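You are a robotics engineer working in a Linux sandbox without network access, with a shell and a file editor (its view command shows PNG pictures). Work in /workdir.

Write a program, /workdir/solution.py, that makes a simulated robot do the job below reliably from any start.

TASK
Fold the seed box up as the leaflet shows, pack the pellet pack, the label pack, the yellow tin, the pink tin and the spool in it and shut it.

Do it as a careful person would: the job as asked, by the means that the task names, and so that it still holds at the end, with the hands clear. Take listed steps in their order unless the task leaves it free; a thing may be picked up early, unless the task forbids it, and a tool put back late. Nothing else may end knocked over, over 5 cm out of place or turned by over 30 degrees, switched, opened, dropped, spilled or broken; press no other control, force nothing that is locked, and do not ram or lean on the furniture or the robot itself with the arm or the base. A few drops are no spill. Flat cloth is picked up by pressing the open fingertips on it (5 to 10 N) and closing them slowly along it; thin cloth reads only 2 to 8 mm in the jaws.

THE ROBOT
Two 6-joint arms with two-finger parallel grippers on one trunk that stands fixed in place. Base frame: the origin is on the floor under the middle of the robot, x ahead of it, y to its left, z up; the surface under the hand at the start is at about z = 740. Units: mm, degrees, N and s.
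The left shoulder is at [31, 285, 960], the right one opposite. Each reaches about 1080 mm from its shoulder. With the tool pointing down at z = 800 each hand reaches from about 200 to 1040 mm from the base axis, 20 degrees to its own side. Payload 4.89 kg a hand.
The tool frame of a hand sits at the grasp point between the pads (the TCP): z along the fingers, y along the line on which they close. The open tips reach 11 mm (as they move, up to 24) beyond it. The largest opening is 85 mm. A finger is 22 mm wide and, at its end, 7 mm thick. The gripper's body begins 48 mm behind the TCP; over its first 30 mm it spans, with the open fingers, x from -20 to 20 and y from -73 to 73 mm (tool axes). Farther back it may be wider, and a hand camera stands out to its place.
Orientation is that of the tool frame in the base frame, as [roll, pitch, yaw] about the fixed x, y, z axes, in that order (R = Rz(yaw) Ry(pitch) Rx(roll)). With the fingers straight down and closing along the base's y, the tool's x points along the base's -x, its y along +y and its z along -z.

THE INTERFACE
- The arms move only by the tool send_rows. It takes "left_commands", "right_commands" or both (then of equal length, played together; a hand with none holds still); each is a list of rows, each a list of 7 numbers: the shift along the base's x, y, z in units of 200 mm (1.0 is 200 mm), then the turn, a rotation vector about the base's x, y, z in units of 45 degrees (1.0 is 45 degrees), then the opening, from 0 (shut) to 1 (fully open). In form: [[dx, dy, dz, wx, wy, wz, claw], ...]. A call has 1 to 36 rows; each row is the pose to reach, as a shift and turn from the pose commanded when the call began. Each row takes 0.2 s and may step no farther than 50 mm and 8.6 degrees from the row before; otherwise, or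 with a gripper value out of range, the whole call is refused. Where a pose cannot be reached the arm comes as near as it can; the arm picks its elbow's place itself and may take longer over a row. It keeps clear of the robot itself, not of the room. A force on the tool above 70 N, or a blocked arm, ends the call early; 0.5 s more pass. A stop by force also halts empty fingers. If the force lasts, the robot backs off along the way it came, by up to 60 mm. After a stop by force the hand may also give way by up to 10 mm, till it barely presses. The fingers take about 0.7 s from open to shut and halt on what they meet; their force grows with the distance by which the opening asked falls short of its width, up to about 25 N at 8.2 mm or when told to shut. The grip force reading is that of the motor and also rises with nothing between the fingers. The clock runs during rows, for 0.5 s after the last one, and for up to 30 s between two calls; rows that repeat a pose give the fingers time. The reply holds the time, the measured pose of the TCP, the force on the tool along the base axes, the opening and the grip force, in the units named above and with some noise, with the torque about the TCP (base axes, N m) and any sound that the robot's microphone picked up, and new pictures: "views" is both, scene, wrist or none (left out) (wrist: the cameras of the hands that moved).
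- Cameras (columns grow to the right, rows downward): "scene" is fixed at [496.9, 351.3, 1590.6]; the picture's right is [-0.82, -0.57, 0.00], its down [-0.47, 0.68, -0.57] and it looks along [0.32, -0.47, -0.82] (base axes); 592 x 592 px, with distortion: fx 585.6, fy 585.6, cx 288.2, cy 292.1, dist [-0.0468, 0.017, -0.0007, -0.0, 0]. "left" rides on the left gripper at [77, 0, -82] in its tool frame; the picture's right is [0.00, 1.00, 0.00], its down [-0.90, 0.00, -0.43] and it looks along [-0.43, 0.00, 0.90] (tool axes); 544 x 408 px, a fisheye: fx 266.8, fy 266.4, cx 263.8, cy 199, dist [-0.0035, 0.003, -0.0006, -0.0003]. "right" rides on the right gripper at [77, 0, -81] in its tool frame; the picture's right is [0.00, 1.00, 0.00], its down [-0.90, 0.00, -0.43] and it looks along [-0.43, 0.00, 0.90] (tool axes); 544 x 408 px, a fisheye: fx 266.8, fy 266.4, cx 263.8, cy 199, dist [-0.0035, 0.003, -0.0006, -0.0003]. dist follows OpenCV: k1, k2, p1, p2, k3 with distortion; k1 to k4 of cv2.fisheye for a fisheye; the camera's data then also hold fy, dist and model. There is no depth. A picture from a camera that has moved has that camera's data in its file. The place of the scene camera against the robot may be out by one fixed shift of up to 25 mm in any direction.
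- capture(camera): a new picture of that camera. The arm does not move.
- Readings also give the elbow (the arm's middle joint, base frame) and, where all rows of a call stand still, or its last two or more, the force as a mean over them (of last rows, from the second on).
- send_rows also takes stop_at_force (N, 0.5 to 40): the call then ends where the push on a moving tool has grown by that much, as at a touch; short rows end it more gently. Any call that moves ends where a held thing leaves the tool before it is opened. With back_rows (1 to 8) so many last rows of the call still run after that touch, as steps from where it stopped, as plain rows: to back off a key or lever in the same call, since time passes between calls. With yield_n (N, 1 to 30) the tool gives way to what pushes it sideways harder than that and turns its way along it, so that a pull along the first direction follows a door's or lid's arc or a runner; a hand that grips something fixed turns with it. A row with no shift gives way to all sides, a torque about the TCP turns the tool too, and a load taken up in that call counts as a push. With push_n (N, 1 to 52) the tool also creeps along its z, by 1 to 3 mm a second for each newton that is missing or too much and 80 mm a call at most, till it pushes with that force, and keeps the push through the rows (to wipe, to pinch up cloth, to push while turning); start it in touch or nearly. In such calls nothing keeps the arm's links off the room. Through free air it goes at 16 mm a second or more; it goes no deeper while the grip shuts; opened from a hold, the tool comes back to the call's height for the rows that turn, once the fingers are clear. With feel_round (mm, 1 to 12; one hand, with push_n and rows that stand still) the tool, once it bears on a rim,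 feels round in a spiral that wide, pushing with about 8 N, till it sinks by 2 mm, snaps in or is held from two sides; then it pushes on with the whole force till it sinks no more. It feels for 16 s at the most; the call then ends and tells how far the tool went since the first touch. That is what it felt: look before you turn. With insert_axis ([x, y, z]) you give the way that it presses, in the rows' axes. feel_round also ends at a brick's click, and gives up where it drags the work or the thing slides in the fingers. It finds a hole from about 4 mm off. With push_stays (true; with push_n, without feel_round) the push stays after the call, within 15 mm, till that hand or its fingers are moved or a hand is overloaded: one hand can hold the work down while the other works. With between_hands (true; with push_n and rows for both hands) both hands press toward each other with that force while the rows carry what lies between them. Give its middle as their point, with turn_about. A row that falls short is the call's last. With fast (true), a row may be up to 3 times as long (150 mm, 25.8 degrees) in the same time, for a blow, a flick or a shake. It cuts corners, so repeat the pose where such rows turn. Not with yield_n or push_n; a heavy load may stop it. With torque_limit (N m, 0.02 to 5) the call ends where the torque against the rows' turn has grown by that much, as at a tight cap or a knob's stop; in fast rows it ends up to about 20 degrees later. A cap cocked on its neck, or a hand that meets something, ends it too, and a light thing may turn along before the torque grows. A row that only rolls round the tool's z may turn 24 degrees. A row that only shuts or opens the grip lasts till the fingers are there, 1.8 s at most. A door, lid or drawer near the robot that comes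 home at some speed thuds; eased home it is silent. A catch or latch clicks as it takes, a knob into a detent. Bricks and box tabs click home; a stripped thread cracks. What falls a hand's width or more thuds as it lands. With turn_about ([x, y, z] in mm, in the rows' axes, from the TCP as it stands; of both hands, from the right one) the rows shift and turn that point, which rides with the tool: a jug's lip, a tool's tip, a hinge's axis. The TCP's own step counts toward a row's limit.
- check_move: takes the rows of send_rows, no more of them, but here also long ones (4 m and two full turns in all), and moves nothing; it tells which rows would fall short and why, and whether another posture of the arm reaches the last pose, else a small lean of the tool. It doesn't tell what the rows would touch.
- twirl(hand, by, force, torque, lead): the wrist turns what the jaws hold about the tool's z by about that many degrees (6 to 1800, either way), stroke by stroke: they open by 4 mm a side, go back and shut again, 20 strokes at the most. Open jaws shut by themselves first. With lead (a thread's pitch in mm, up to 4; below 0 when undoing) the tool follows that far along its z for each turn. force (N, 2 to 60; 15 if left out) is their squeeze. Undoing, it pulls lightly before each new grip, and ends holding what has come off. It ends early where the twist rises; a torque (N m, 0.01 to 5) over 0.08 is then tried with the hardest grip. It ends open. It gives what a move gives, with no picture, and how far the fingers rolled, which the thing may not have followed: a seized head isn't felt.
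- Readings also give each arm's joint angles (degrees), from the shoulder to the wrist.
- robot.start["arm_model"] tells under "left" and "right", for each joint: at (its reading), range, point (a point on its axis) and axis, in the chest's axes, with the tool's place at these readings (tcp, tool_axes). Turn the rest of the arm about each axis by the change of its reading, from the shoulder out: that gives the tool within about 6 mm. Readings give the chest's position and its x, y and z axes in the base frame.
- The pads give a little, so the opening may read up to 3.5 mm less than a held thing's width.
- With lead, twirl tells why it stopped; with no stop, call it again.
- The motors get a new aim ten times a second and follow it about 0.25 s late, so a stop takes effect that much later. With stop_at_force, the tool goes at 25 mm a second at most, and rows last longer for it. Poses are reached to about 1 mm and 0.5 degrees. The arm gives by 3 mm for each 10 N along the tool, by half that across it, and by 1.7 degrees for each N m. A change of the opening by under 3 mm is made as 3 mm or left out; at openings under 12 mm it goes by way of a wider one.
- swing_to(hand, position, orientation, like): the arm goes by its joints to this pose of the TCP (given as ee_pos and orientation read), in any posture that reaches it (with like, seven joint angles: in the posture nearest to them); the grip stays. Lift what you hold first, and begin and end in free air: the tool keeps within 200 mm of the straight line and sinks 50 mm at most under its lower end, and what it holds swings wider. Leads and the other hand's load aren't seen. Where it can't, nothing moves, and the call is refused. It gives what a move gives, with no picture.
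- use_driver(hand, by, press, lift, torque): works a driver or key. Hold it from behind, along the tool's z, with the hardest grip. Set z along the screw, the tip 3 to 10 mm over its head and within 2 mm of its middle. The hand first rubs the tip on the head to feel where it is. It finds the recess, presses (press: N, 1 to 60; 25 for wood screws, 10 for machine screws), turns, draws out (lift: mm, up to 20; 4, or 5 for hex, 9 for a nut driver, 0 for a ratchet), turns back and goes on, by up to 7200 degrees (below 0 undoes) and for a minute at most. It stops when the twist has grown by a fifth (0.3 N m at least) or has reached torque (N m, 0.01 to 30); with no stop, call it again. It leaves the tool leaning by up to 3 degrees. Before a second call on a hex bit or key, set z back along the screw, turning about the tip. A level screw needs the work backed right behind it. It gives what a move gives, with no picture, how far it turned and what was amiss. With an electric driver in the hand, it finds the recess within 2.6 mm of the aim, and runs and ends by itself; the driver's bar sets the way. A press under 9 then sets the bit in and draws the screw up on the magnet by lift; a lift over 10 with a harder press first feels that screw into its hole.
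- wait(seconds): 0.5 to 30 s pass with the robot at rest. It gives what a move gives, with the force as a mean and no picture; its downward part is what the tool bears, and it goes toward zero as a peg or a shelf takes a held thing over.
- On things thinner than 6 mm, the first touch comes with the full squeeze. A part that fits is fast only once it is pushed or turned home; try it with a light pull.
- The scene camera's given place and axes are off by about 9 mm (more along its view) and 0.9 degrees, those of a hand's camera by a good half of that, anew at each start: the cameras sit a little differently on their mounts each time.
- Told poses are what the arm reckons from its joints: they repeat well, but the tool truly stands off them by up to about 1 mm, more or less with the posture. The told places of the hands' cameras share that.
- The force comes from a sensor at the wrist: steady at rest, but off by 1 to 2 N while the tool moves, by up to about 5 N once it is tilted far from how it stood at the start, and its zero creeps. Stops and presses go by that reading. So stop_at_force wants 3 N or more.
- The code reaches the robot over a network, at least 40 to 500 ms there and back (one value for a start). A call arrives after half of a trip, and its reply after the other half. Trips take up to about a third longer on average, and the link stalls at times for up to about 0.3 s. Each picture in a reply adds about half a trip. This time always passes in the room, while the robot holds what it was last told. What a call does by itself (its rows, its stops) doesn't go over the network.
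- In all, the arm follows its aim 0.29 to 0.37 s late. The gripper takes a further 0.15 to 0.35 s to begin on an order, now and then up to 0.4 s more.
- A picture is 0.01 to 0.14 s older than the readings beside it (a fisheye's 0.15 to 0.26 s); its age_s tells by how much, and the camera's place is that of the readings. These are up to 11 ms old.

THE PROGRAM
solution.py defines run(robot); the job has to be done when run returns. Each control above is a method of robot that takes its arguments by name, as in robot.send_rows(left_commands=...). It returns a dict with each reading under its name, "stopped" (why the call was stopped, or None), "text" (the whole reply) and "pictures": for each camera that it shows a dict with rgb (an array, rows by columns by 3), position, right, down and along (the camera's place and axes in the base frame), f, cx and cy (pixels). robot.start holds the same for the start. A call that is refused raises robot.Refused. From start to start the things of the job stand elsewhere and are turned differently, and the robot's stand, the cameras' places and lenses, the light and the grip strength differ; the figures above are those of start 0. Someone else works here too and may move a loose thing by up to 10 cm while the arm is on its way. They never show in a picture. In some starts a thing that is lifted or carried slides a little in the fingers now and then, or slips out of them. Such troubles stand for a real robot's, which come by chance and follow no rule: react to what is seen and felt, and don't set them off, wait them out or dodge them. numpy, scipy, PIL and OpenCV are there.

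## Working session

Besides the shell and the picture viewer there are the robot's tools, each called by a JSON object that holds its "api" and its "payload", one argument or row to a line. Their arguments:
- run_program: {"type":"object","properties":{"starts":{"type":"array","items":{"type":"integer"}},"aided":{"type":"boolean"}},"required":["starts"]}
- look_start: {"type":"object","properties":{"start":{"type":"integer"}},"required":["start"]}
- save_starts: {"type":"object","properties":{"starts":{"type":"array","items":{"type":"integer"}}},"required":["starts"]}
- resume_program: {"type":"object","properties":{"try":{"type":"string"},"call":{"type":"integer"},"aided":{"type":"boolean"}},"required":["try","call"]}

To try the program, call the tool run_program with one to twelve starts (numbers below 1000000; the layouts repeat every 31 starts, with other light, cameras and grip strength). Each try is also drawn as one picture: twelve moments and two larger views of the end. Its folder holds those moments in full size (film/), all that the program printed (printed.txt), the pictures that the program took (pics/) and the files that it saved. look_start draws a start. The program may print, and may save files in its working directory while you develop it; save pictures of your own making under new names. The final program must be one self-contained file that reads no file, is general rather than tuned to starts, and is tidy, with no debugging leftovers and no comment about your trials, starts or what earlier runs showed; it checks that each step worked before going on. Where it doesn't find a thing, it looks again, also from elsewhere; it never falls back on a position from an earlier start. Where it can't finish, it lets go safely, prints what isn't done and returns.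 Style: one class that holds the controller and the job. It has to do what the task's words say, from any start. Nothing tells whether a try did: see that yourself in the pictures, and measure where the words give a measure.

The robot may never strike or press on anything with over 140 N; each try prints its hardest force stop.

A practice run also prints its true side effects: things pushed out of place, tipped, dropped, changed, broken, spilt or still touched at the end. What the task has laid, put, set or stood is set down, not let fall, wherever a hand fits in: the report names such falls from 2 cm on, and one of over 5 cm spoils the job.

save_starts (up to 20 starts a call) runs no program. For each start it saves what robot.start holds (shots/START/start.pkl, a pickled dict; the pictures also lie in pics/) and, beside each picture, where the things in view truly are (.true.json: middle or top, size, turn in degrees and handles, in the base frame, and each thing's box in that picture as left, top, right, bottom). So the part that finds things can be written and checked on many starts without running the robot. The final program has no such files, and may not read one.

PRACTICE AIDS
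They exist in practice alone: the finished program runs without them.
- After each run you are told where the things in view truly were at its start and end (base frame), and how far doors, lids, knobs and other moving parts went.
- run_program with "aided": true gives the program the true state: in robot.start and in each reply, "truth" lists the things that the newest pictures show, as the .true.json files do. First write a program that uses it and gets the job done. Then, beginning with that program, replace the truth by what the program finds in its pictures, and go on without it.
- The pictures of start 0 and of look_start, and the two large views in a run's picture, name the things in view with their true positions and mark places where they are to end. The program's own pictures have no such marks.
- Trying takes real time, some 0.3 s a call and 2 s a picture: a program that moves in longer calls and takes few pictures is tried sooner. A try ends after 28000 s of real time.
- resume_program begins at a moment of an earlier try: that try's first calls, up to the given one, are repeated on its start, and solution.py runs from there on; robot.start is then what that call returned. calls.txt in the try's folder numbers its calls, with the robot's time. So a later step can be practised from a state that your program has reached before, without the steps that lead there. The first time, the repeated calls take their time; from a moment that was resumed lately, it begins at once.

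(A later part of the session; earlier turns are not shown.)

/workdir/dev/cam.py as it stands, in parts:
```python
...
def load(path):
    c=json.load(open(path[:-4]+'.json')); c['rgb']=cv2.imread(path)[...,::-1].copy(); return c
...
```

```bash
cd /workdir; ls; ls dev runs; cat dev/lib0.py; cat dev/ops.py; cat dev/e5.py; cat dev/kin.py; cat dev/cam.py; cat dev/mk.sh
```

```text
dev
leaf.png
m0.png
m1.png
pics
runs
shots
solution.py
start0
dev:
cam.py
e1.py
e2.py
e3.py
e4.py
e5.py
kin.py
lay.py
lg.sh
lib0.py
mk.sh
o1.py
ops.py

runs:
003_start0
004_start0
005_start9
006_start9
007_start9
008_start9
009_start9
010_start9
011_start9
012_start0
013_start0
import numpy as np
from scipy.spatial.transform import Rotation as Rot
np.set_printoptions(precision=1, suppress=True, linewidth=200)
HANDS = ('left', 'right')
def unit(v):
    v = np.array(v, float); return v/np.linalg.norm(v)
def frame(z, x):
    z = unit(z); x = np.array(x, float); x = unit(x - z*(x@z))
    return np.c_[x, np.cross(z, x), z]
def rotv(v):
    return Rot.from_rotvec(np.array(v, float), degrees=True).as_matrix()
def reach(g):
    """how far tips reach beyond tcp at opening g mm"""
    return float(np.interp(g,[0,10,20,30,40,50,60,70,78,85],[24.1,24.2,24.0,23.4,22.4,21.0,19.0,16.3,13.6,10.9]))
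class P:
    def __init__(s, p, R, g): s.p=np.array(p,float); s.R=np.array(R,float); s.g=g
    def __add__(s, d): return P(s.p+np.array(d,float), s.R, s.g)
    def grip(s, g): return P(s.p, s.R, g)
def lerp(a, b, step=40, turn=7.5):
    w = Rot.from_matrix(b.R@a.R.T).as_rotvec(degrees=True)
    n = int(np.ceil(max(np.linalg.norm(b.p-a.p)/step, np.linalg.norm(w)/turn, 1)))
    return [P(a.p+(b.p-a.p)*i/n, rotv(w*i/n)@a.R, b.g) for i in range(1, n+1)]
class Rig:
    def __init__(s, robot):
        s.robot = robot; s.r = robot.start; s.n = 0
        s.cmd = {h: s.meas(h) for h in HANDS}
        for h in HANDS:
            if s.cmd[h].g < 2: s.cmd[h].g = 0
        s.truth = {}
        s.see()
    def see(s):
        t = s.r.get('truth') or []
        s.seen = {x['name'].replace('seed box ', ''): x for x in t}
        s.truth.update(s.seen)
    def box(s):
        b = s.truth['seed box']; s.o = np.array(b['centre'], float); s.o[2] = 740; s.B = rotv([0,0,b['yaw']])
    def W(s, p): return s.o + s.B@np.array(p, float)
    def L(s, p): return s.B.T@(np.array(p, float)-s.o)
    def meas(s, h):
        return P(s.r[h+'_ee_pos'], Rot.from_euler('xyz', s.r[h+'_orientation'], degrees=True).as_matrix(), min(85,s.r[h+'_gripper_width']))
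    def force(s, h):
        return np.array(s.r.get(h+'_mean force') or s.r[h+'_ft_force'])
    def path(s, h, ways, step=40, turn=7.5):
        out = []; a = s.cmd[h]
        for b in ways:
            out += lerp(a, b, step, turn); a = b
        return out
    def play(s, tag=None, hold=0, views=None, left=None, right=None, **kw):
        seq = {h: list(v) for h, v in (('left', left), ('right', right)) if v}
        n = max(map(len, seq.values())) + hold
        for v in seq.values(): v += [v[-1]]*(n-len(v))
        for i in range(0, n, 36):
            args = dict(kw)
            for h, v in seq.items():
                c = s.cmd[h]
                args[h+'_commands'] = [[*map(float,(q.p-c.p)/200), *map(float,Rot.from_matrix(q.R@c.R.T).as_rotvec(degrees=True)/45), float(np.clip(q.g/85,0,1))] for q in v[i:i+36]]
            if views and i+36 >= n: args['views'] = views
            s.r = s.robot.send_rows(**args); s.n += 1
            for h, v in seq.items(): s.cmd[h] = v[min(i+35, n-1)]
            off = [h for h in seq if np.linalg.norm(s.meas(h).p-s.cmd[h].p) > 30]
            if off and not s.r['stopped']:
                s.log('OFF', seq); print([l for l in s.r['text'].split('\n') if 'joint' in l or not l.startswith(('left_','right_','chest'))]); raise SystemExit
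            if s.r['stopped']:
                for h in seq: s.cmd[h] = s.meas(h).grip(s.cmd[h].g)
                break
        s.see()
        if tag is not None or s.r['stopped']: s.log(tag, seq)
        return s.r['stopped']
    def go(s, h, *ways, step=40, turn=7.5, **kw):
        return s.play(**{h: s.path(h, ways, step, turn)}, **kw)
    def tip(s, h, cmd=False):
        m = s.cmd[h] if cmd else s.meas(h); return m.p + m.R[:,2]*reach(m.g)
    def at(s, tip, z, x, g=0):
        """pose with tip centre at box point, tool z and x in box axes"""
        R = s.B@frame(z, x); return P(s.W(tip)-R[:,2]*reach(g), R, g)
    def log(s, tag, hands=HANDS):
        t = f'#{s.n} {tag} t={s.r["time_s"]:.0f}'
        for h in hands:
            m = s.meas(h); e = s.B.T@(m.p-s.cmd[h].p)
            ang = np.linalg.norm(Rot.from_matrix(m.R@s.cmd[h].R.T).as_rotvec(degrees=True))
            t += f' | {h[0].upper()} tip{s.L(s.tip(h))} e{e} {ang:.1f}d F{s.B.T@s.force(h)} g{m.g:.1f}'
        if s.r['stopped']: t += ' STOP '+str(s.r['stopped']).replace('the force on the tool changed by as much as was asked','touch').split('; the commanded pose now lies')[0]
        known = ('stopped in','time_s','left_','right_','chest','left joints allow','right joints allow')
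        extra = [l for l in s.r['text'].split('\n') if not l.startswith(known)]
        if extra: t += ' >> '+' / '.join(extra)[:300]
        print(t)
        if s.r.get('pictures'): s.angles()
    def angles(s):
        ab = lambda n: ''.join(w[0] for w in n.split()).upper() if ' ' in n else n
        b = s.seen.get('seed box')
        print('      ', ' '.join(f'{ab(n)}={x["now"]:.0f}' for n, x in sorted(s.seen.items()) if 'now' in x and abs(x['now'])>=.5), ('box', b['centre'], b['yaw'], b['tilt']) if b else '')
    def snap(s, cam='scene'):
        r = s.robot.capture(camera=cam); s.n += 1
        s.r = {**s.r, **{k:v for k,v in r.items() if k in ('truth','pictures')}}; s.see(); s.angles()
        return r['pictures'][cam]
    def campose(s, c, along, down, g=85):
        Rc = frame(along, np.cross(down, along))
        Tc = np.c_[[0,1,0],[-.9022,0,-.4312],[-.4312,0,.9022]]
        R = Rot.from_matrix(Rc@Tc.T).as_matrix()
        return P(np.array(c)-R@np.array([77,0,-82.]), R, g)
sd=lambda a: np.sin(np.radians(a)); cd=lambda a: np.cos(np.radians(a))
DOWN=[0,0,-1]
class Job(Rig):
    def __init__(s, robot):
        super().__init__(robot); s.zero={h:np.zeros(3) for h in HANDS}
        if 'seed box' not in s.truth: s.snap()
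        s.box()
    def F(s,h): return s.B.T@(s.force(h)-s.zero[h])
    def tare(s,*hs):
        for h in hs: s.zero[h]=s.force(h)
    def ang(s,n): return s.truth[n]['now']
    def shift(s,h,d,**kw):
        return s.go(h,s.cmd[h]+s.B@np.array(d,float),**kw)
    def press(s,h,want,tol=2.0,mask=(1,1,1)):
        """push till force on the tool (box axes) is want"""
        for i in range(4):
            e=(np.array(want)-s.F(h))*mask
            if np.linalg.norm(e)<tol: break
            s.shift(h,-e*[.4,.4,.5]-np.array([.13*e[2],0,0])*mask*-1,step=3,hold=3)
        s.log('press',[h])
    def lean(s,h,tip,tilt,g=0):
        k=1 if h=='left' else -1
        return s.at(tip,[0,k*sd(tilt),-cd(tilt)],[0,k,0],g)
    def hold(s,h,x,y,f=30,tilt=35,fx=0,fy=0):
        z=3+11*sd(tilt)
        s.go(h,s.lean(h,[x,y,110],tilt),s.lean(h,[x,y,z+5],tilt),hold=3); s.tare(h)
        s.go(h,s.lean(h,[x,y,z-2],tilt),step=3,hold=3)
        s.press(h,[fx,fy,f])
    def rise(s,h,z=130):
        m=s.meas(h).grip(s.cmd[h].g); s.go(h,m+[0,0,3],m+[0,0,740+z-s.tip(h)[2]])
    def drag(s,o,yaw):
        pts={'left':np.array([0,-50,0.]),'right':np.array([0,180,0.])}; tilt={'left':35,'right':0}
        z={h:3+11*sd(tilt[h]) for h in HANDS}
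        at=lambda h,dz: s.lean(h,pts[h]+[0,0,z[h]+dz],tilt[h])
        s.play(hold=3,**{h:s.path(h,[at(h,100),at(h,5)]) for h in HANDS}); s.tare(*HANDS)
        s.play(hold=3,tag='dn',**{h:s.path(h,[at(h,-4)],step=3) for h in HANDS})
        o0=s.o.copy(); y0=np.degrees(np.arctan2(s.B[1,0],s.B[0,0])); dy=(yaw-y0+180)%360-180
        rows={h:[] for h in HANDS}
        n=int(max(np.linalg.norm(o-o0),abs(dy)*4)/8)+1
        for t in np.linspace(0,1,n+1)[1:]:
            s.o=o0+(o-o0)*t; s.B=rotv([0,0,y0+dy*t])
            for h in HANDS: rows[h].append(at(h,-4))
        s.play(hold=2,tag='drag',**rows)
        s.play(hold=2,views='wrist',tag='up',**{h:s.path(h,[at(h,5),at(h,100)]) for h in HANDS})
        s.box()
    def edge_lift(s,h,k,y,hinge=101.5,r=51.2,f=15):
        D=lambda x,z: s.at([k*(x+11),y,z],DOWN,[1,0,0])
        s.go(h,D(hinge+r+7,110),D(hinge+r+7,6),hold=3); s.tare(h)
        s.go(h,D(hinge+r+7,-1.5),step=2,hold=3,tag='table')
        s.go(h,D(hinge+r-3,-1.5),step=2,hold=3,tag='edge')
        s.press(h,[k*f,0,4],tol=1.5,mask=(1,0,1))
        t=s.L(s.tip(h)); x0=k*t[0]-11; z0=t[2]; off=x0-(k*s.L(s.tip(h,True))[0]-11)
        print('x0',x0,'z0',z0,'off',off)
        rows=[D(x0-r+(r-off)*cd(a)-2*sd(a), z0+(r-off)*sd(a)+2*cd(a)) for a in (1,5,10,16,23,30,38,46,54,62,70)]
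        s.play(hold=2,views='wrist',tag='arc',**{h:rows})
        s.go(h,D(hinge+r*cd(70)+6,r*sd(70)+4),D(hinge+r+6,r*sd(70)),D(hinge+r+6,6))
    def push_over(s,h,k,y,a0,top,wait=0,hinge=101.5,r=51.2,rho=38):
        D=lambda x,z: s.at([k*(x+11),y,z],DOWN,[1,0,0])
        def pos(a):
            if a<=90: return D(hinge+r*cd(a)+1.5*sd(a)-1, max(4,r*sd(a)-(r-rho)-2))
            return D(hinge+rho*cd(a)+1.5*sd(a)-1, 1.5+rho*sd(a)-1.5*cd(a)-1)
        s.play(hold=2,**{h:s.path(h,[pos(b) for b in np.arange(a0,top+1,8)]+[pos(top)],step=10)})
        if wait: s.robot.wait(seconds=wait); s.n+=1
        s.play(**{h:[pos(b) for b in np.linspace(top,45,8)]})
    def ear(s,h,k,j,top=165,tilt=0):
        """k: side (+near), j: end (+back)"""
        c=np.array([k*112,j*83.2]); rows=[]
        def pos(a,rho=36):
            u=np.array([-k*sd(a),j*cd(a)]); n=np.array([k*cd(a),j*sd(a)])
            q=c+rho*u+(1.5+11)*n
            return s.at([q[0],q[1],24],[0,-j*sd(tilt),-cd(tilt)],[1,0,0])
        s.go(h,pos(-30)+[0,0,70],pos(-30))
        s.play(hold=4,views='wrist',tag='ear',**{h:[pos(a) for a in np.linspace(-30,top,18)]})
        s.play(**{h:[pos(a) for a in np.linspace(top,50,8)]})
        s.go(h,s.cmd[h]+[0,0,70],views='wrist',tag='free')
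def run(robot):
    s = Job(robot)
    s.drag(np.array([700,-270,740.]),180)
    s.hold('left',0,-35,32,fx=-4)
    s.edge_lift('right',-1,40)
    s.push_over('right',-1,40,30,130,5); s.push_over('right',-1,40,50,130,5)
    s.rise('right'); s.snap('left')
import numpy as np, pickle
from scipy.spatial.transform import Rotation as Rot
from lib0 import *
class Arm:
    def __init__(s, m, chest):
        k=[0,1,3,4,5,6]
        s.at=np.array(m['at'])[k]; s.rng=np.array(m['range'])[k]; s.pt=np.array(m['point'])[k]+chest
        s.ax=np.array([unit(a) for a in np.array(m['axis'])[k]]); s.tcp=np.array(m['tcp'])+chest; s.R0=Rot.from_matrix(np.array(m['tool_axes']).T).as_matrix()
    def fk(s,q):
        R=np.eye(3); t=np.zeros(3); pts=[]; axs=[]
        for i in range(6):
            p=R@s.pt[i]+t; a=R@s.ax[i]; pts.append(p); axs.append(a)
            th=np.radians(q[i]-s.at[i]); K=np.array([[0,-a[2],a[1]],[a[2],0,-a[0]],[-a[1],a[0],0]])
            Q=np.eye(3)+np.sin(th)*K+(1-np.cos(th))*K@K
            R=Q@R; t=Q@(t-p)+p
        return R@s.tcp+t,R@s.R0,np.array(pts),np.array(axs)
    def ik(s,p,R,q=None,it=60):
        q=np.array(s.at if q is None else q,float)
        for _ in range(it):
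            p0,R0,pts,axs=s.fk(q)
            e=np.r_[p-p0,200*Rot.from_matrix(R@R0.T).as_rotvec()]
            if np.linalg.norm(e)<.05: break
            J=np.r_[np.cross(axs,p0-pts).T,200*axs.T]
            d=np.degrees(J.T@np.linalg.solve(J@J.T+25*np.eye(6),e))
            q=np.clip(q+d*min(1,15/np.abs(d).max()),s.rng[:,0],s.rng[:,1])
        return q,np.linalg.norm(e)
st=pickle.load(open('/workdir/shots/0/start.pkl','rb'))
arms={h:Arm(st['arm_model'][h],np.array(st['chest position'])) for h in HANDS}
if __name__=='__main__':
    print(arms['right'].fk([13.3,35.5,103.0,138.7,90.0,13.2])[:2])
    print(arms['left'].fk([-10.3,18.9,99.9,98.4,27.3,-112.7])[:2])
    for tilt in (0,20,35,50):
      print('tilt',tilt)
      for y in range(100,-451,-50):
        row=''
        for x in range(600,1001,50):
            d=unit([x-60,y-420,0]); z=np.cos(np.radians(tilt))*np.array([0,0,-1])+np.sin(np.radians(tilt))*d
            R=frame(z,[-1,0,0]); q,e=arms['left'].ik(np.array([x,y,743])-24*z,R)
            row+=f'{q[2]:5.0f}' if e<1 else '    -'
        print(f'{y:5d}',row)
import numpy as np, cv2, json
def project(c, P):
    P=np.asarray(P,float)-np.array(c['position'])
    x=P@np.array(c['right']); y=P@np.array(c['down']); z=P@np.array(c['along'])
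    k=c['dist']
    if c['model']=='fisheye':
        r=np.hypot(x,y)+1e-9; t=np.arctan2(r,z)
        s=t*(1+k[0]*t**2+k[1]*t**4+k[2]*t**6+k[3]*t**8)/r
        u,v=x*s,y*s
    else:
        a,b=x/z,y/z; r2=a*a+b*b; s=1+k[0]*r2+k[1]*r2**2+k[4]*r2**3
        u=a*s+2*k[2]*a*b+k[3]*(r2+2*a*a); v=b*s+k[2]*(r2+2*b*b)+2*k[3]*a*b
    return np.stack([c['cx']+c['f']*u,c['cy']+c['fy']*v],-1)
def ray(c,uv):
    uv=np.asarray(uv,float).reshape(-1,1,2)
    K=np.array([[c['f'],0,c['cx']],[0,c['fy'],c['cy']],[0,0,1]])
    if c['model']=='fisheye': n=cv2.fisheye.undistortPoints(uv,K,np.array(c['dist'],float))
    else: n=cv2.undistortPoints(uv,K,np.array(c['dist'],float))
    n=n.reshape(-1,2)
    return n[:,:1]*np.array(c['right'])+n[:,1:]*np.array(c['down'])+np.array(c['along'])
def onplane(c,uv,z):
    d=ray(c,uv); p=np.array(c['position']); return p+d*((z-p[2])/d[:,2:])
def load(path):
    c=json.load(open(path[:-4]+'.json')); c['rgb']=cv2.imread(path)[...,::-1].copy(); return c
def ortho(c,org,ex,ey,w,h,interp=cv2.INTER_CUBIC):
    i,j=np.meshgrid(np.arange(w),np.arange(h))
    P=np.array(org,float)+i[...,None]*np.array(ex,float)+j[...,None]*np.array(ey,float)
    uv=project(c,P).astype(np.float32)
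    return cv2.remap(c['rgb'],uv[...,0],uv[...,1],interp)
#!/bin/bash
cd /workdir/dev; cat lib0.py "$@" > ../solution.py
```

View /workdir/start0/pics/000_scene.png

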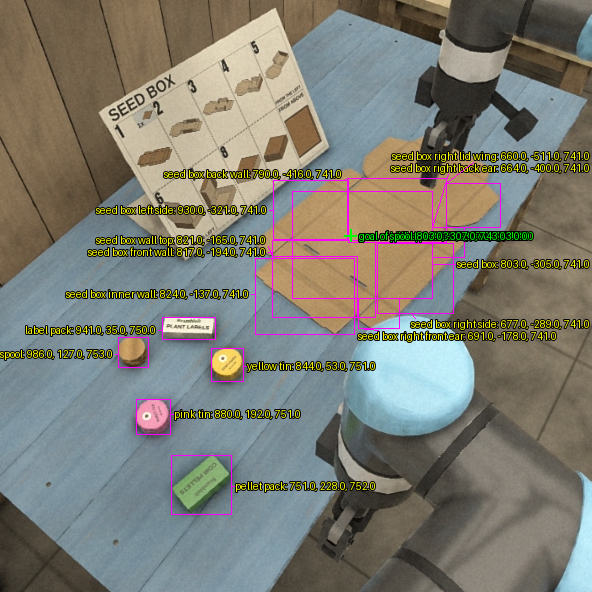

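View /workdir/leaf.png

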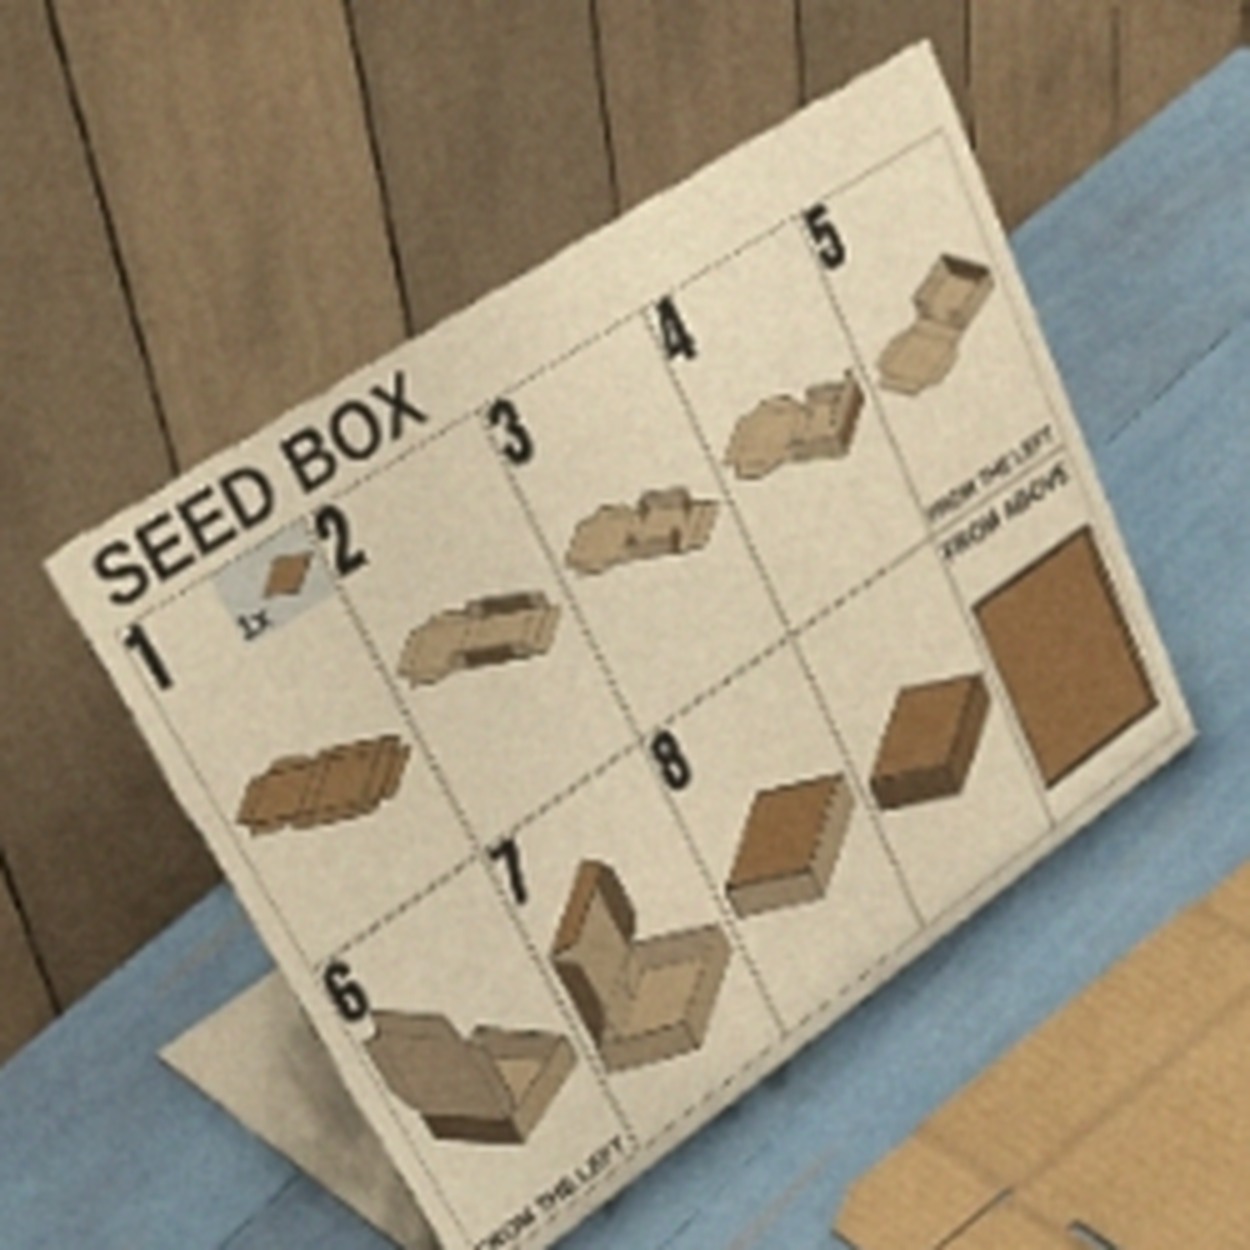

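```bash
cd /workdir; cat dev/lay.py; cat dev/lg.sh; python3 - <<'E'
import json
t=json.load(open('shots/0/pics/000_scene.true.json'))
for x in t: print({k:v for k,v in x.items()})
E
```

```text
from cam import *
from PIL import Image, ImageDraw
W=Image.new('RGB',(8*200,4*300))
for s in range(31):
    c=load(f'../shots/{s}/pics/000_scene.png')
    im=Image.fromarray(ortho(c,[450,600,740],[4.5,0,0],[0,-4.5,0],200,300)); d=ImageDraw.Draw(im)
    for x in (600,800,1000): d.line([((x-450)/4.5,0),((x-450)/4.5,300)],fill='red')
    d.line([(0,600/4.5),(200,600/4.5)],fill='red'); d.text((2,2),str(s),fill='yellow')
    W.paste(im,((s%8)*200,(s//8)*300))
W.save('../m0.png')
#!/bin/bash
d=$(ls -d /workdir/runs/*/ | tail -1); cat ${d}printed.txtTraceback (most recent call last):
  File "<stdin>", line 3, in <module>
AttributeError: 'str' object has no attribute 'items'
```

```bash
cd /workdir; python3 - <<'E'
import json
t=json.load(open('shots/0/pics/000_scene.true.json'))
print(t.keys())
for k,v in t.items():
    if isinstance(v,list):
        for x in v: print(x)
    else: print(k,v)
E
cat runs/013_start0/printed.txt; ls runs/013_start0; cat runs/011_start9/printed.txt | head -60
```

```text
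dict_keys(['time_s', 'things'])
time_s 0.0
{'name': 'seed box', 'centre': [803.0, -305.0, 741.0], 'size': [203.0, 173.0, 3.0], 'yaw': 173.0, 'tilt': 0, 'foot_top_z': [740.0, 743.0], 'box': [292, 191, 432, 298]}
{'name': 'pellet pack', 'centre': [751.0, 228.0, 752.0], 'size': [75.0, 40.0, 24.0], 'yaw': 78.0, 'tilt': 0, 'foot_top_z': [740.0, 764.0], 'box': [171, 455, 231, 514]}
{'name': 'seed box inside', 'top': [803.0, -307.0, 743.0], 'size': [176.0, 136.0], 'yaw': 173.0}
{'name': 'label pack', 'centre': [941.0, 35.0, 750.0], 'size': [85.0, 30.0, 20.0], 'yaw': -147.0, 'tilt': 0, 'foot_top_z': [740.0, 760.0], 'box': [162, 317, 215, 339]}
{'name': 'yellow tin', 'centre': [844.0, 53.0, 751.0], 'size': [50.0, 50.0, 22.0], 'yaw': -93.0, 'tilt': 0, 'foot_top_z': [740.0, 762.0], 'box': [211, 348, 243, 381]}
{'name': 'pink tin', 'centre': [880.0, 192.0, 751.0], 'size': [50.0, 50.0, 22.0], 'yaw': -31.0, 'tilt': 0, 'foot_top_z': [740.0, 762.0], 'box': [136, 399, 170, 434]}
{'name': 'spool', 'centre': [986.0, 127.0, 753.0], 'size': [44.0, 44.0, 26.0], 'yaw': 134.0, 'tilt': 0, 'foot_top_z': [740.0, 766.0], 'box': [118, 337, 148, 367]}
{'name': 'seed box right side', 'centre': [677.0, -289.0, 741.0], 'moves': 'turns', 'axis': [0.12, 0.99, 0.0], 'pivot': [703.0, -292.0, 741.0], 'now': 0.0, 'shut_open': [90.0, 0.0], 'box': [377, 243, 453, 313]}
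{'name': 'seed box right front ear', 'centre': [691.0, -178.0, 741.0], 'handles': [[698.0, -156.0, 741.0]], 'moves': 'turns', 'axis': [0.99, -0.12, 0.0], 'pivot': [687.0, -207.0, 741.0], 'now': -0.0, 'shut_open': [90.0, 0.0], 'box': [358, 298, 399, 328]}
{'name': 'seed box right back ear', 'centre': [664.0, -400.0, 741.0], 'handles': [[665.0, -423.0, 741.0]], 'moves': 'turns', 'axis': [-0.99, 0.12, 0.0], 'pivot': [666.0, -372.0, 741.0], 'now': 0.0, 'shut_open': [90.0, 0.0], 'box': [432, 227, 464, 257]}
{'name': 'seed box front wall', 'centre': [817.0, -194.0, 741.0], 'moves': 'turns', 'axis': [0.99, -0.12, 0.0], 'pivot': [814.0, -219.0, 741.0], 'now': -0.0, 'shut_open': [90.0, 0.0], 'box': [272, 240, 375, 317]}
{'name': 'seed box wall top', 'centre': [821.0, -165.0, 741.0], 'moves': 'turns', 'axis': [0.99, -0.12, 0.0], 'pivot': [820.0, -168.0, 741.0], 'now': -0.0, 'shut_open': [90.0, 0.0], 'box': [272, 256, 357, 317]}
{'name': 'seed box back wall', 'centre': [790.0, -416.0, 741.0], 'moves': 'turns', 'axis': [-0.99, 0.12, 0.0], 'pivot': [793.0, -391.0, 741.0], 'now': -0.0, 'shut_open': [90.0, 0.0], 'box': [348, 178, 446, 242]}
{'name': 'seed box inner wall', 'centre': [824.0, -137.0, 741.0], 'handles': [[826.0, -120.0, 741.0]], 'moves': 'turns', 'axis': [0.99, -0.12, 0.0], 'pivot': [821.0, -162.0, 741.0], 'now': -0.0, 'shut_open': [90.0, 0.0], 'box': [255, 258, 354, 334]}
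{'name': 'seed box right lid wing', 'centre': [660.0, -511.0, 741.0], 'handles': [[643.0, -521.0, 741.0]], 'moves': 'turns', 'axis': [0.12, 0.99, 0.0], 'pivot': [680.0, -511.0, 741.0], 'now': 0.0, 'shut_open': [90.0, 0.0], 'box': [446, 183, 500, 227]}
{'name': 'seed box left side', 'centre': [930.0, -321.0, 741.0], 'moves': 'turns', 'axis': [-0.12, -0.99, 0.0], 'pivot': [904.0, -318.0, 741.0], 'now': 0.0, 'shut_open': [90.0, 0.0], 'box': [273, 180, 347, 239]}
#1 OFF t=4 | L tip[  7.9 -58.2 111. ] e[ 7.8 -8.1 96.7] 1.3d F[-2.7  0.1 -0.1] g0.0 | R tip[ -0.  179.8  71.2] e[-0.  -0.3 63.2] 0.3d F[-0.1 -0.4  0.3] g0.0 >> left hand out of reach, approached as far as the arm can: row 14 (row 14: joint 3 at its end (1 is at the shoulder); short by 12.0 mm and 1.0 degrees)
['time_s: 3.8', 'left_joint angles: [25.7, 83.1, 0.0, 1.3, 96.8, 57.3, 111.0]', 'left hand out of reach, approached as far as the arm can: row 14 (row 14: joint 3 at its end (1 is at the shoulder); short by 12.0 mm and 1.0 degrees)', 'right_joint angles: [-15.6, 40.7, 0.0, 80.8, 121.5, 90.2, 81.2]', "left joints allow a turn about the tool's z of: [280.0, -60.0]", "right joints allow a turn about the tool's z of: [90.0, -250.0]"]
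calls.txt
film
film.png
pics
printed.txt
solution.py
#2 press t=8 | L tip[  0.1 -29.2   8.6] e[ 0.2  0.4 23.4] 1.1d F[12.2 -4.2 41. ] g0.0
zero [ 0.3 -0.3  0.1]
n [2.4 0.8 6.8]
tip on card [-1.1 -4.3  6.1]
tip on card [-0.7 -4.4  6.5]
n [ 3.3 -1.3  9. ]
tip on table [ 0.8 -5.1  7.6]
tip on table [ 0.2 -0.8  0.1]
n [8.3 0.1 2.5]
side [ 5.5 -3.5  0.3]
side [ 3.5 -1.6 -0.6]
n [ 2.4 -0.1  1.8]
pad [ 2.8 -1.7  0.5]
pad [ 2.1 -2.4  2.2]
zero [-0.1 -0.2  0.2]
n [ 2.9 -0.  11.1]
drag [-4.1 -0.4  8.8]
drag [-4.6  0.  10.1]
drag [-3.2 -0.2  9.8]
[ 625.8 -244.3  740. ]
```

View /workdir/m0.png

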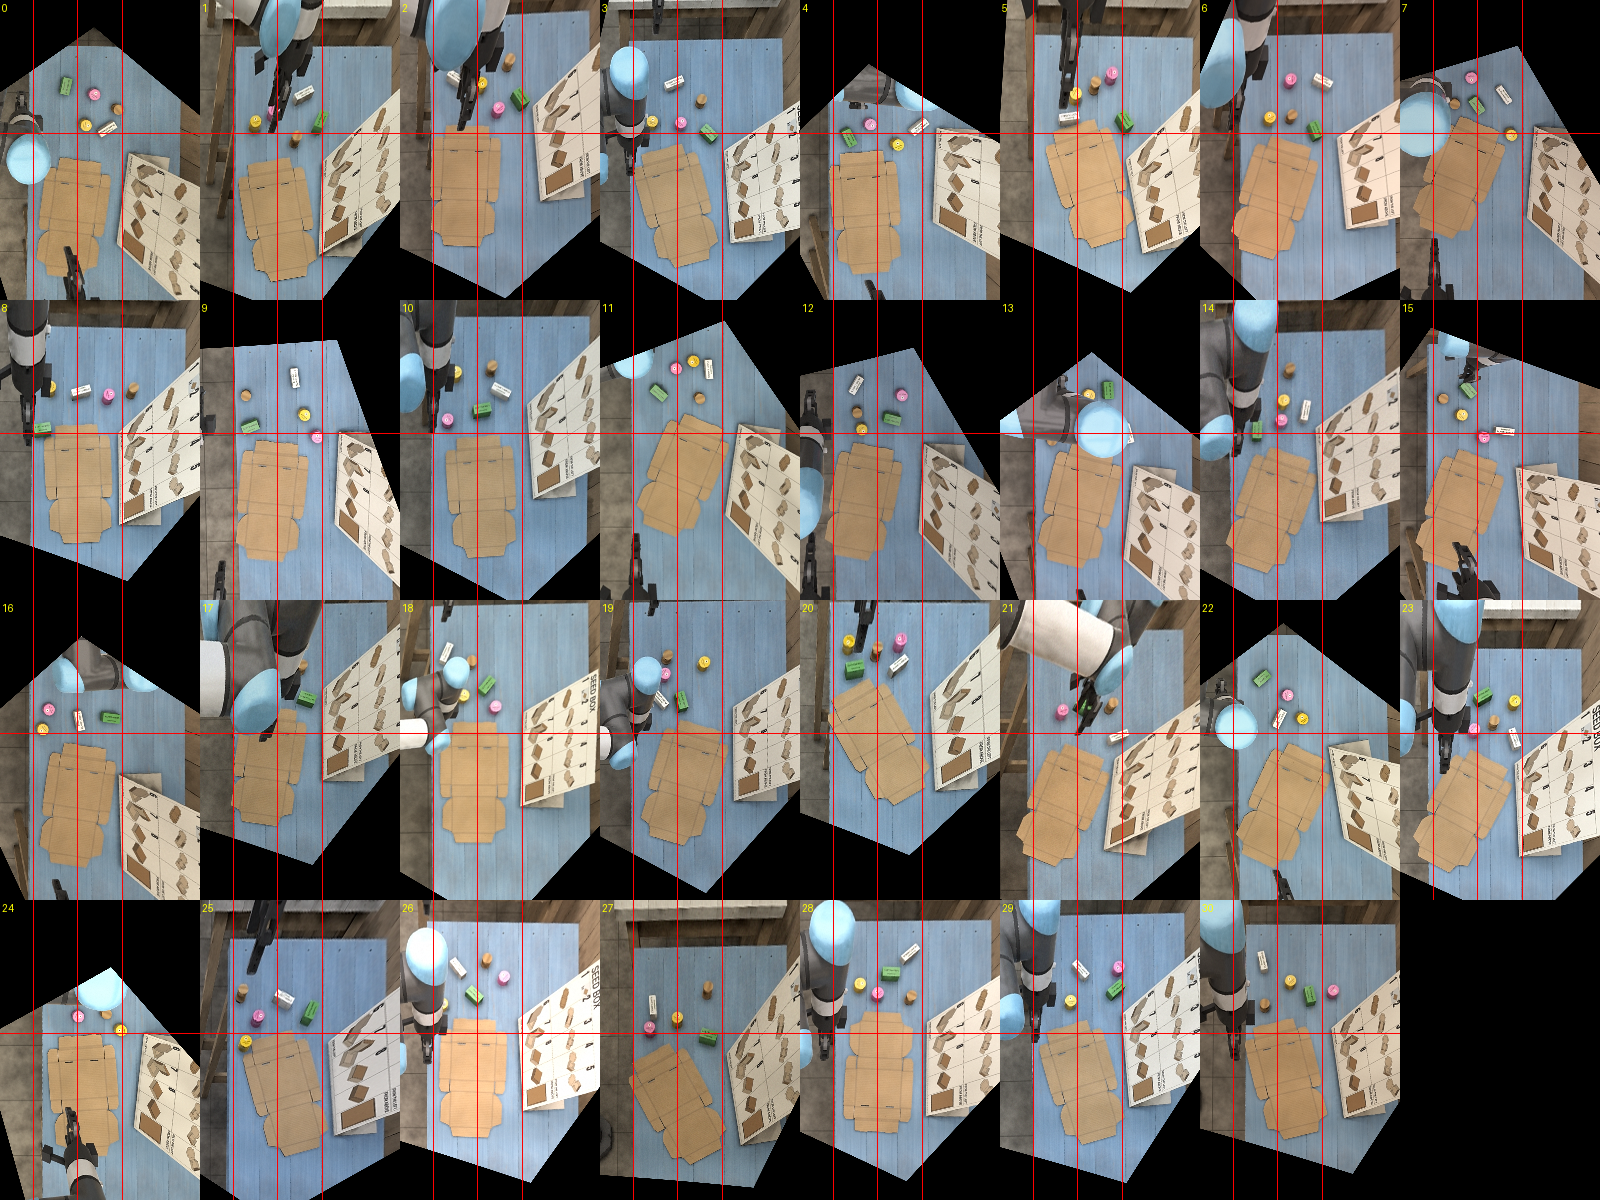

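```bash
cd /workdir; python3 - <<'E'
import json,pickle,numpy as np
for s in range(31):
    T={}
    for c in ('scene','left','right'):
        for x in json.load(open(f'shots/{s}/pics/000_{c}.true.json'))['things']: T[x['name']]=x
    b=T['seed box']; st=pickle.load(open(f'shots/{s}/start.pkl','rb'))
    it=sorted([(int(T[n]['centre'][1]),int(T[n]['centre'][0])) for n in ('pellet pack','label pack','yellow tin','pink tin','spool') if n in T])
    print(s,[int(v) for v in b['centre'][:3]],int(b['yaw'])%360,[(x,y) for y,x in it])
print(st.keys()); print(st['arm_model']['left'])
E
```

```text
0 [803, -305, 741] 173 [(941, 35), (844, 53), (986, 127), (880, 192), (751, 228)]
1 [771, -304, 741] 190 [(852, -29), (672, 41), (960, 47), (753, 91), (886, 170)]
2 [739, -177, 741] 177 [(881, 71), (976, 115), (806, 182), (700, 213), (928, 275)]
3 [781, -228, 741] 194 [(944, 17), (819, 65), (691, 73), (912, 165), (792, 249)]
4 [744, -279, 741] 184 [(883, -47), (668, -15), (980, 30), (762, 42), (741, 207)]
5 [823, -167, 741] 198 [(982, 23), (741, 36), (768, 131), (852, 175), (923, 220)]
6 [807, -219, 741] 162 [(970, 6), (766, 65), (863, 71), (1006, 227), (861, 234)]
7 [738, -172, 741] 158 [(947, -34), (793, 98), (695, 106), (914, 144), (769, 220)]
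8 [802, -141, 741] 183 [(635, 17), (931, 175), (806, 192), (1038, 201), (668, 204)]
9 [752, -245, 741] 173 [(952, -24), (655, 28), (898, 75), (638, 169), (860, 242)]
10 [811, -219, 741] 184 [(659, 35), (809, 80), (893, 165), (694, 239), (850, 263)]
11 [846, -133, 741] 158 [(895, 158), (713, 182), (937, 287), (791, 291), (869, 324)]
12 [734, -289, 741] 168 [(717, -10), (855, 35), (696, 69), (900, 142), (694, 192)]
13 [799, -248, 741] 166 [(657, -18), (995, 11), (791, 17), (824, 179), (909, 201)]
14 [790, -265, 741] 159 [(708, 14), (816, 54), (923, 95), (828, 139), (856, 275)]
15 [756, -291, 741] 161 [(838, -19), (934, 8), (737, 82), (650, 155), (766, 197)]
16 [810, -233, 741] 172 [(641, 38), (805, 77), (944, 91), (668, 126), (833, 232)]
17 [751, -67, 741] 171 [(914, 153), (689, 196), (805, 197), (892, 298), (741, 416)]
18 [776, -158, 741] 179 [(867, 94), (726, 146), (830, 189), (762, 295), (652, 338)]
19 [845, -137, 741] 163 [(811, 149), (719, 161), (739, 269), (914, 317), (752, 348)]
20 [773, 12, 741] 210 [(692, 247), (881, 265), (786, 322), (666, 353), (888, 363)]
21 [761, -228, 741] 157 [(980, 4), (727, 118), (823, 139), (949, 144), (821, 312)]
22 [871, -252, 741] 154 [(697, 29), (928, 76), (823, 77), (862, 183), (747, 260)]
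23 [775, -268, 741] 152 [(974, -14), (795, 23), (882, 57), (975, 149), (834, 173)]
24 [820, -201, 741] 184 [(984, 22), (796, 83), (918, 95), (906, 216), (752, 227)]
25 [827, -211, 741] 196 [(653, -71), (707, 38), (936, 61), (820, 123), (637, 145)]
26 [801, -132, 741] 178 [(659, 118), (803, 160), (937, 242), (730, 284), (858, 318)]
27 [763, -250, 741] 208 [(932, -21), (668, 16), (792, 58), (682, 118), (927, 187)]
28 [783, -248, 741] 357 [(920, 150), (774, 166), (696, 207), (832, 256), (918, 345)]
29 [799, -173, 741] 195 [(765, 111), (968, 160), (651, 236), (813, 251), (982, 254)]
30 [812, -103, 741] 194 [(727, 157), (933, 203), (1039, 223), (844, 268), (717, 365)]
dict_keys(['stopped', 'text', 'time_s', 'left_ee_pos', 'left_orientation', 'left_ft_force', 'left_moment', 'left_gripper_width', 'left_finger_force', 'left_joint angles', 'left_elbow', 'right_ee_pos', 'right_orientation', 'right_ft_force', 'right_moment', 'right_gripper_width', 'right_finger_force', 'right_joint angles', 'right_elbow', 'chest position', 'chest axes', 'pictures', 'arm_model'])
{'at': [-5.99, -2.81, 0.0, 116.69, 113.9, 89.99, -6.0], 'range': [[-170.0, 170.0], [-95.0, 112.0], [0.0, 0.0], [2.0, 164.0], [-66.0, 273.0], [-170.0, 170.0], [-175.0, 175.0]], 'point': [[60.0, 420.0, 0.0], [74.4, 282.8, 0.0], [74.4, 282.8, 0.0], [40.0, 410.9, 424.5], [396.5, 448.3, 265.8], [409.7, 321.9, 265.8], [509.2, 332.4, 165.8]], 'axis': [[0.0, 0.0, -1.0], [-0.1043, 0.9945, 0.0], [0.0, 0.0, 0.0], [-0.1043, 0.9945, 0.0], [0.1043, -0.9945, 0.0], [0.9945, 0.1043, 0.0003], [-0.0003, 0.0001, 1.0]], 'slides': [False, False, False, False, False, False, False], 'tcp': [509.3, 332.3, 23.8], 'tool_axes': [[-1.0, 0.0001, -0.0003], [0.0001, 1.0, -0.0001], [0.0003, -0.0001, -1.0]]}
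```

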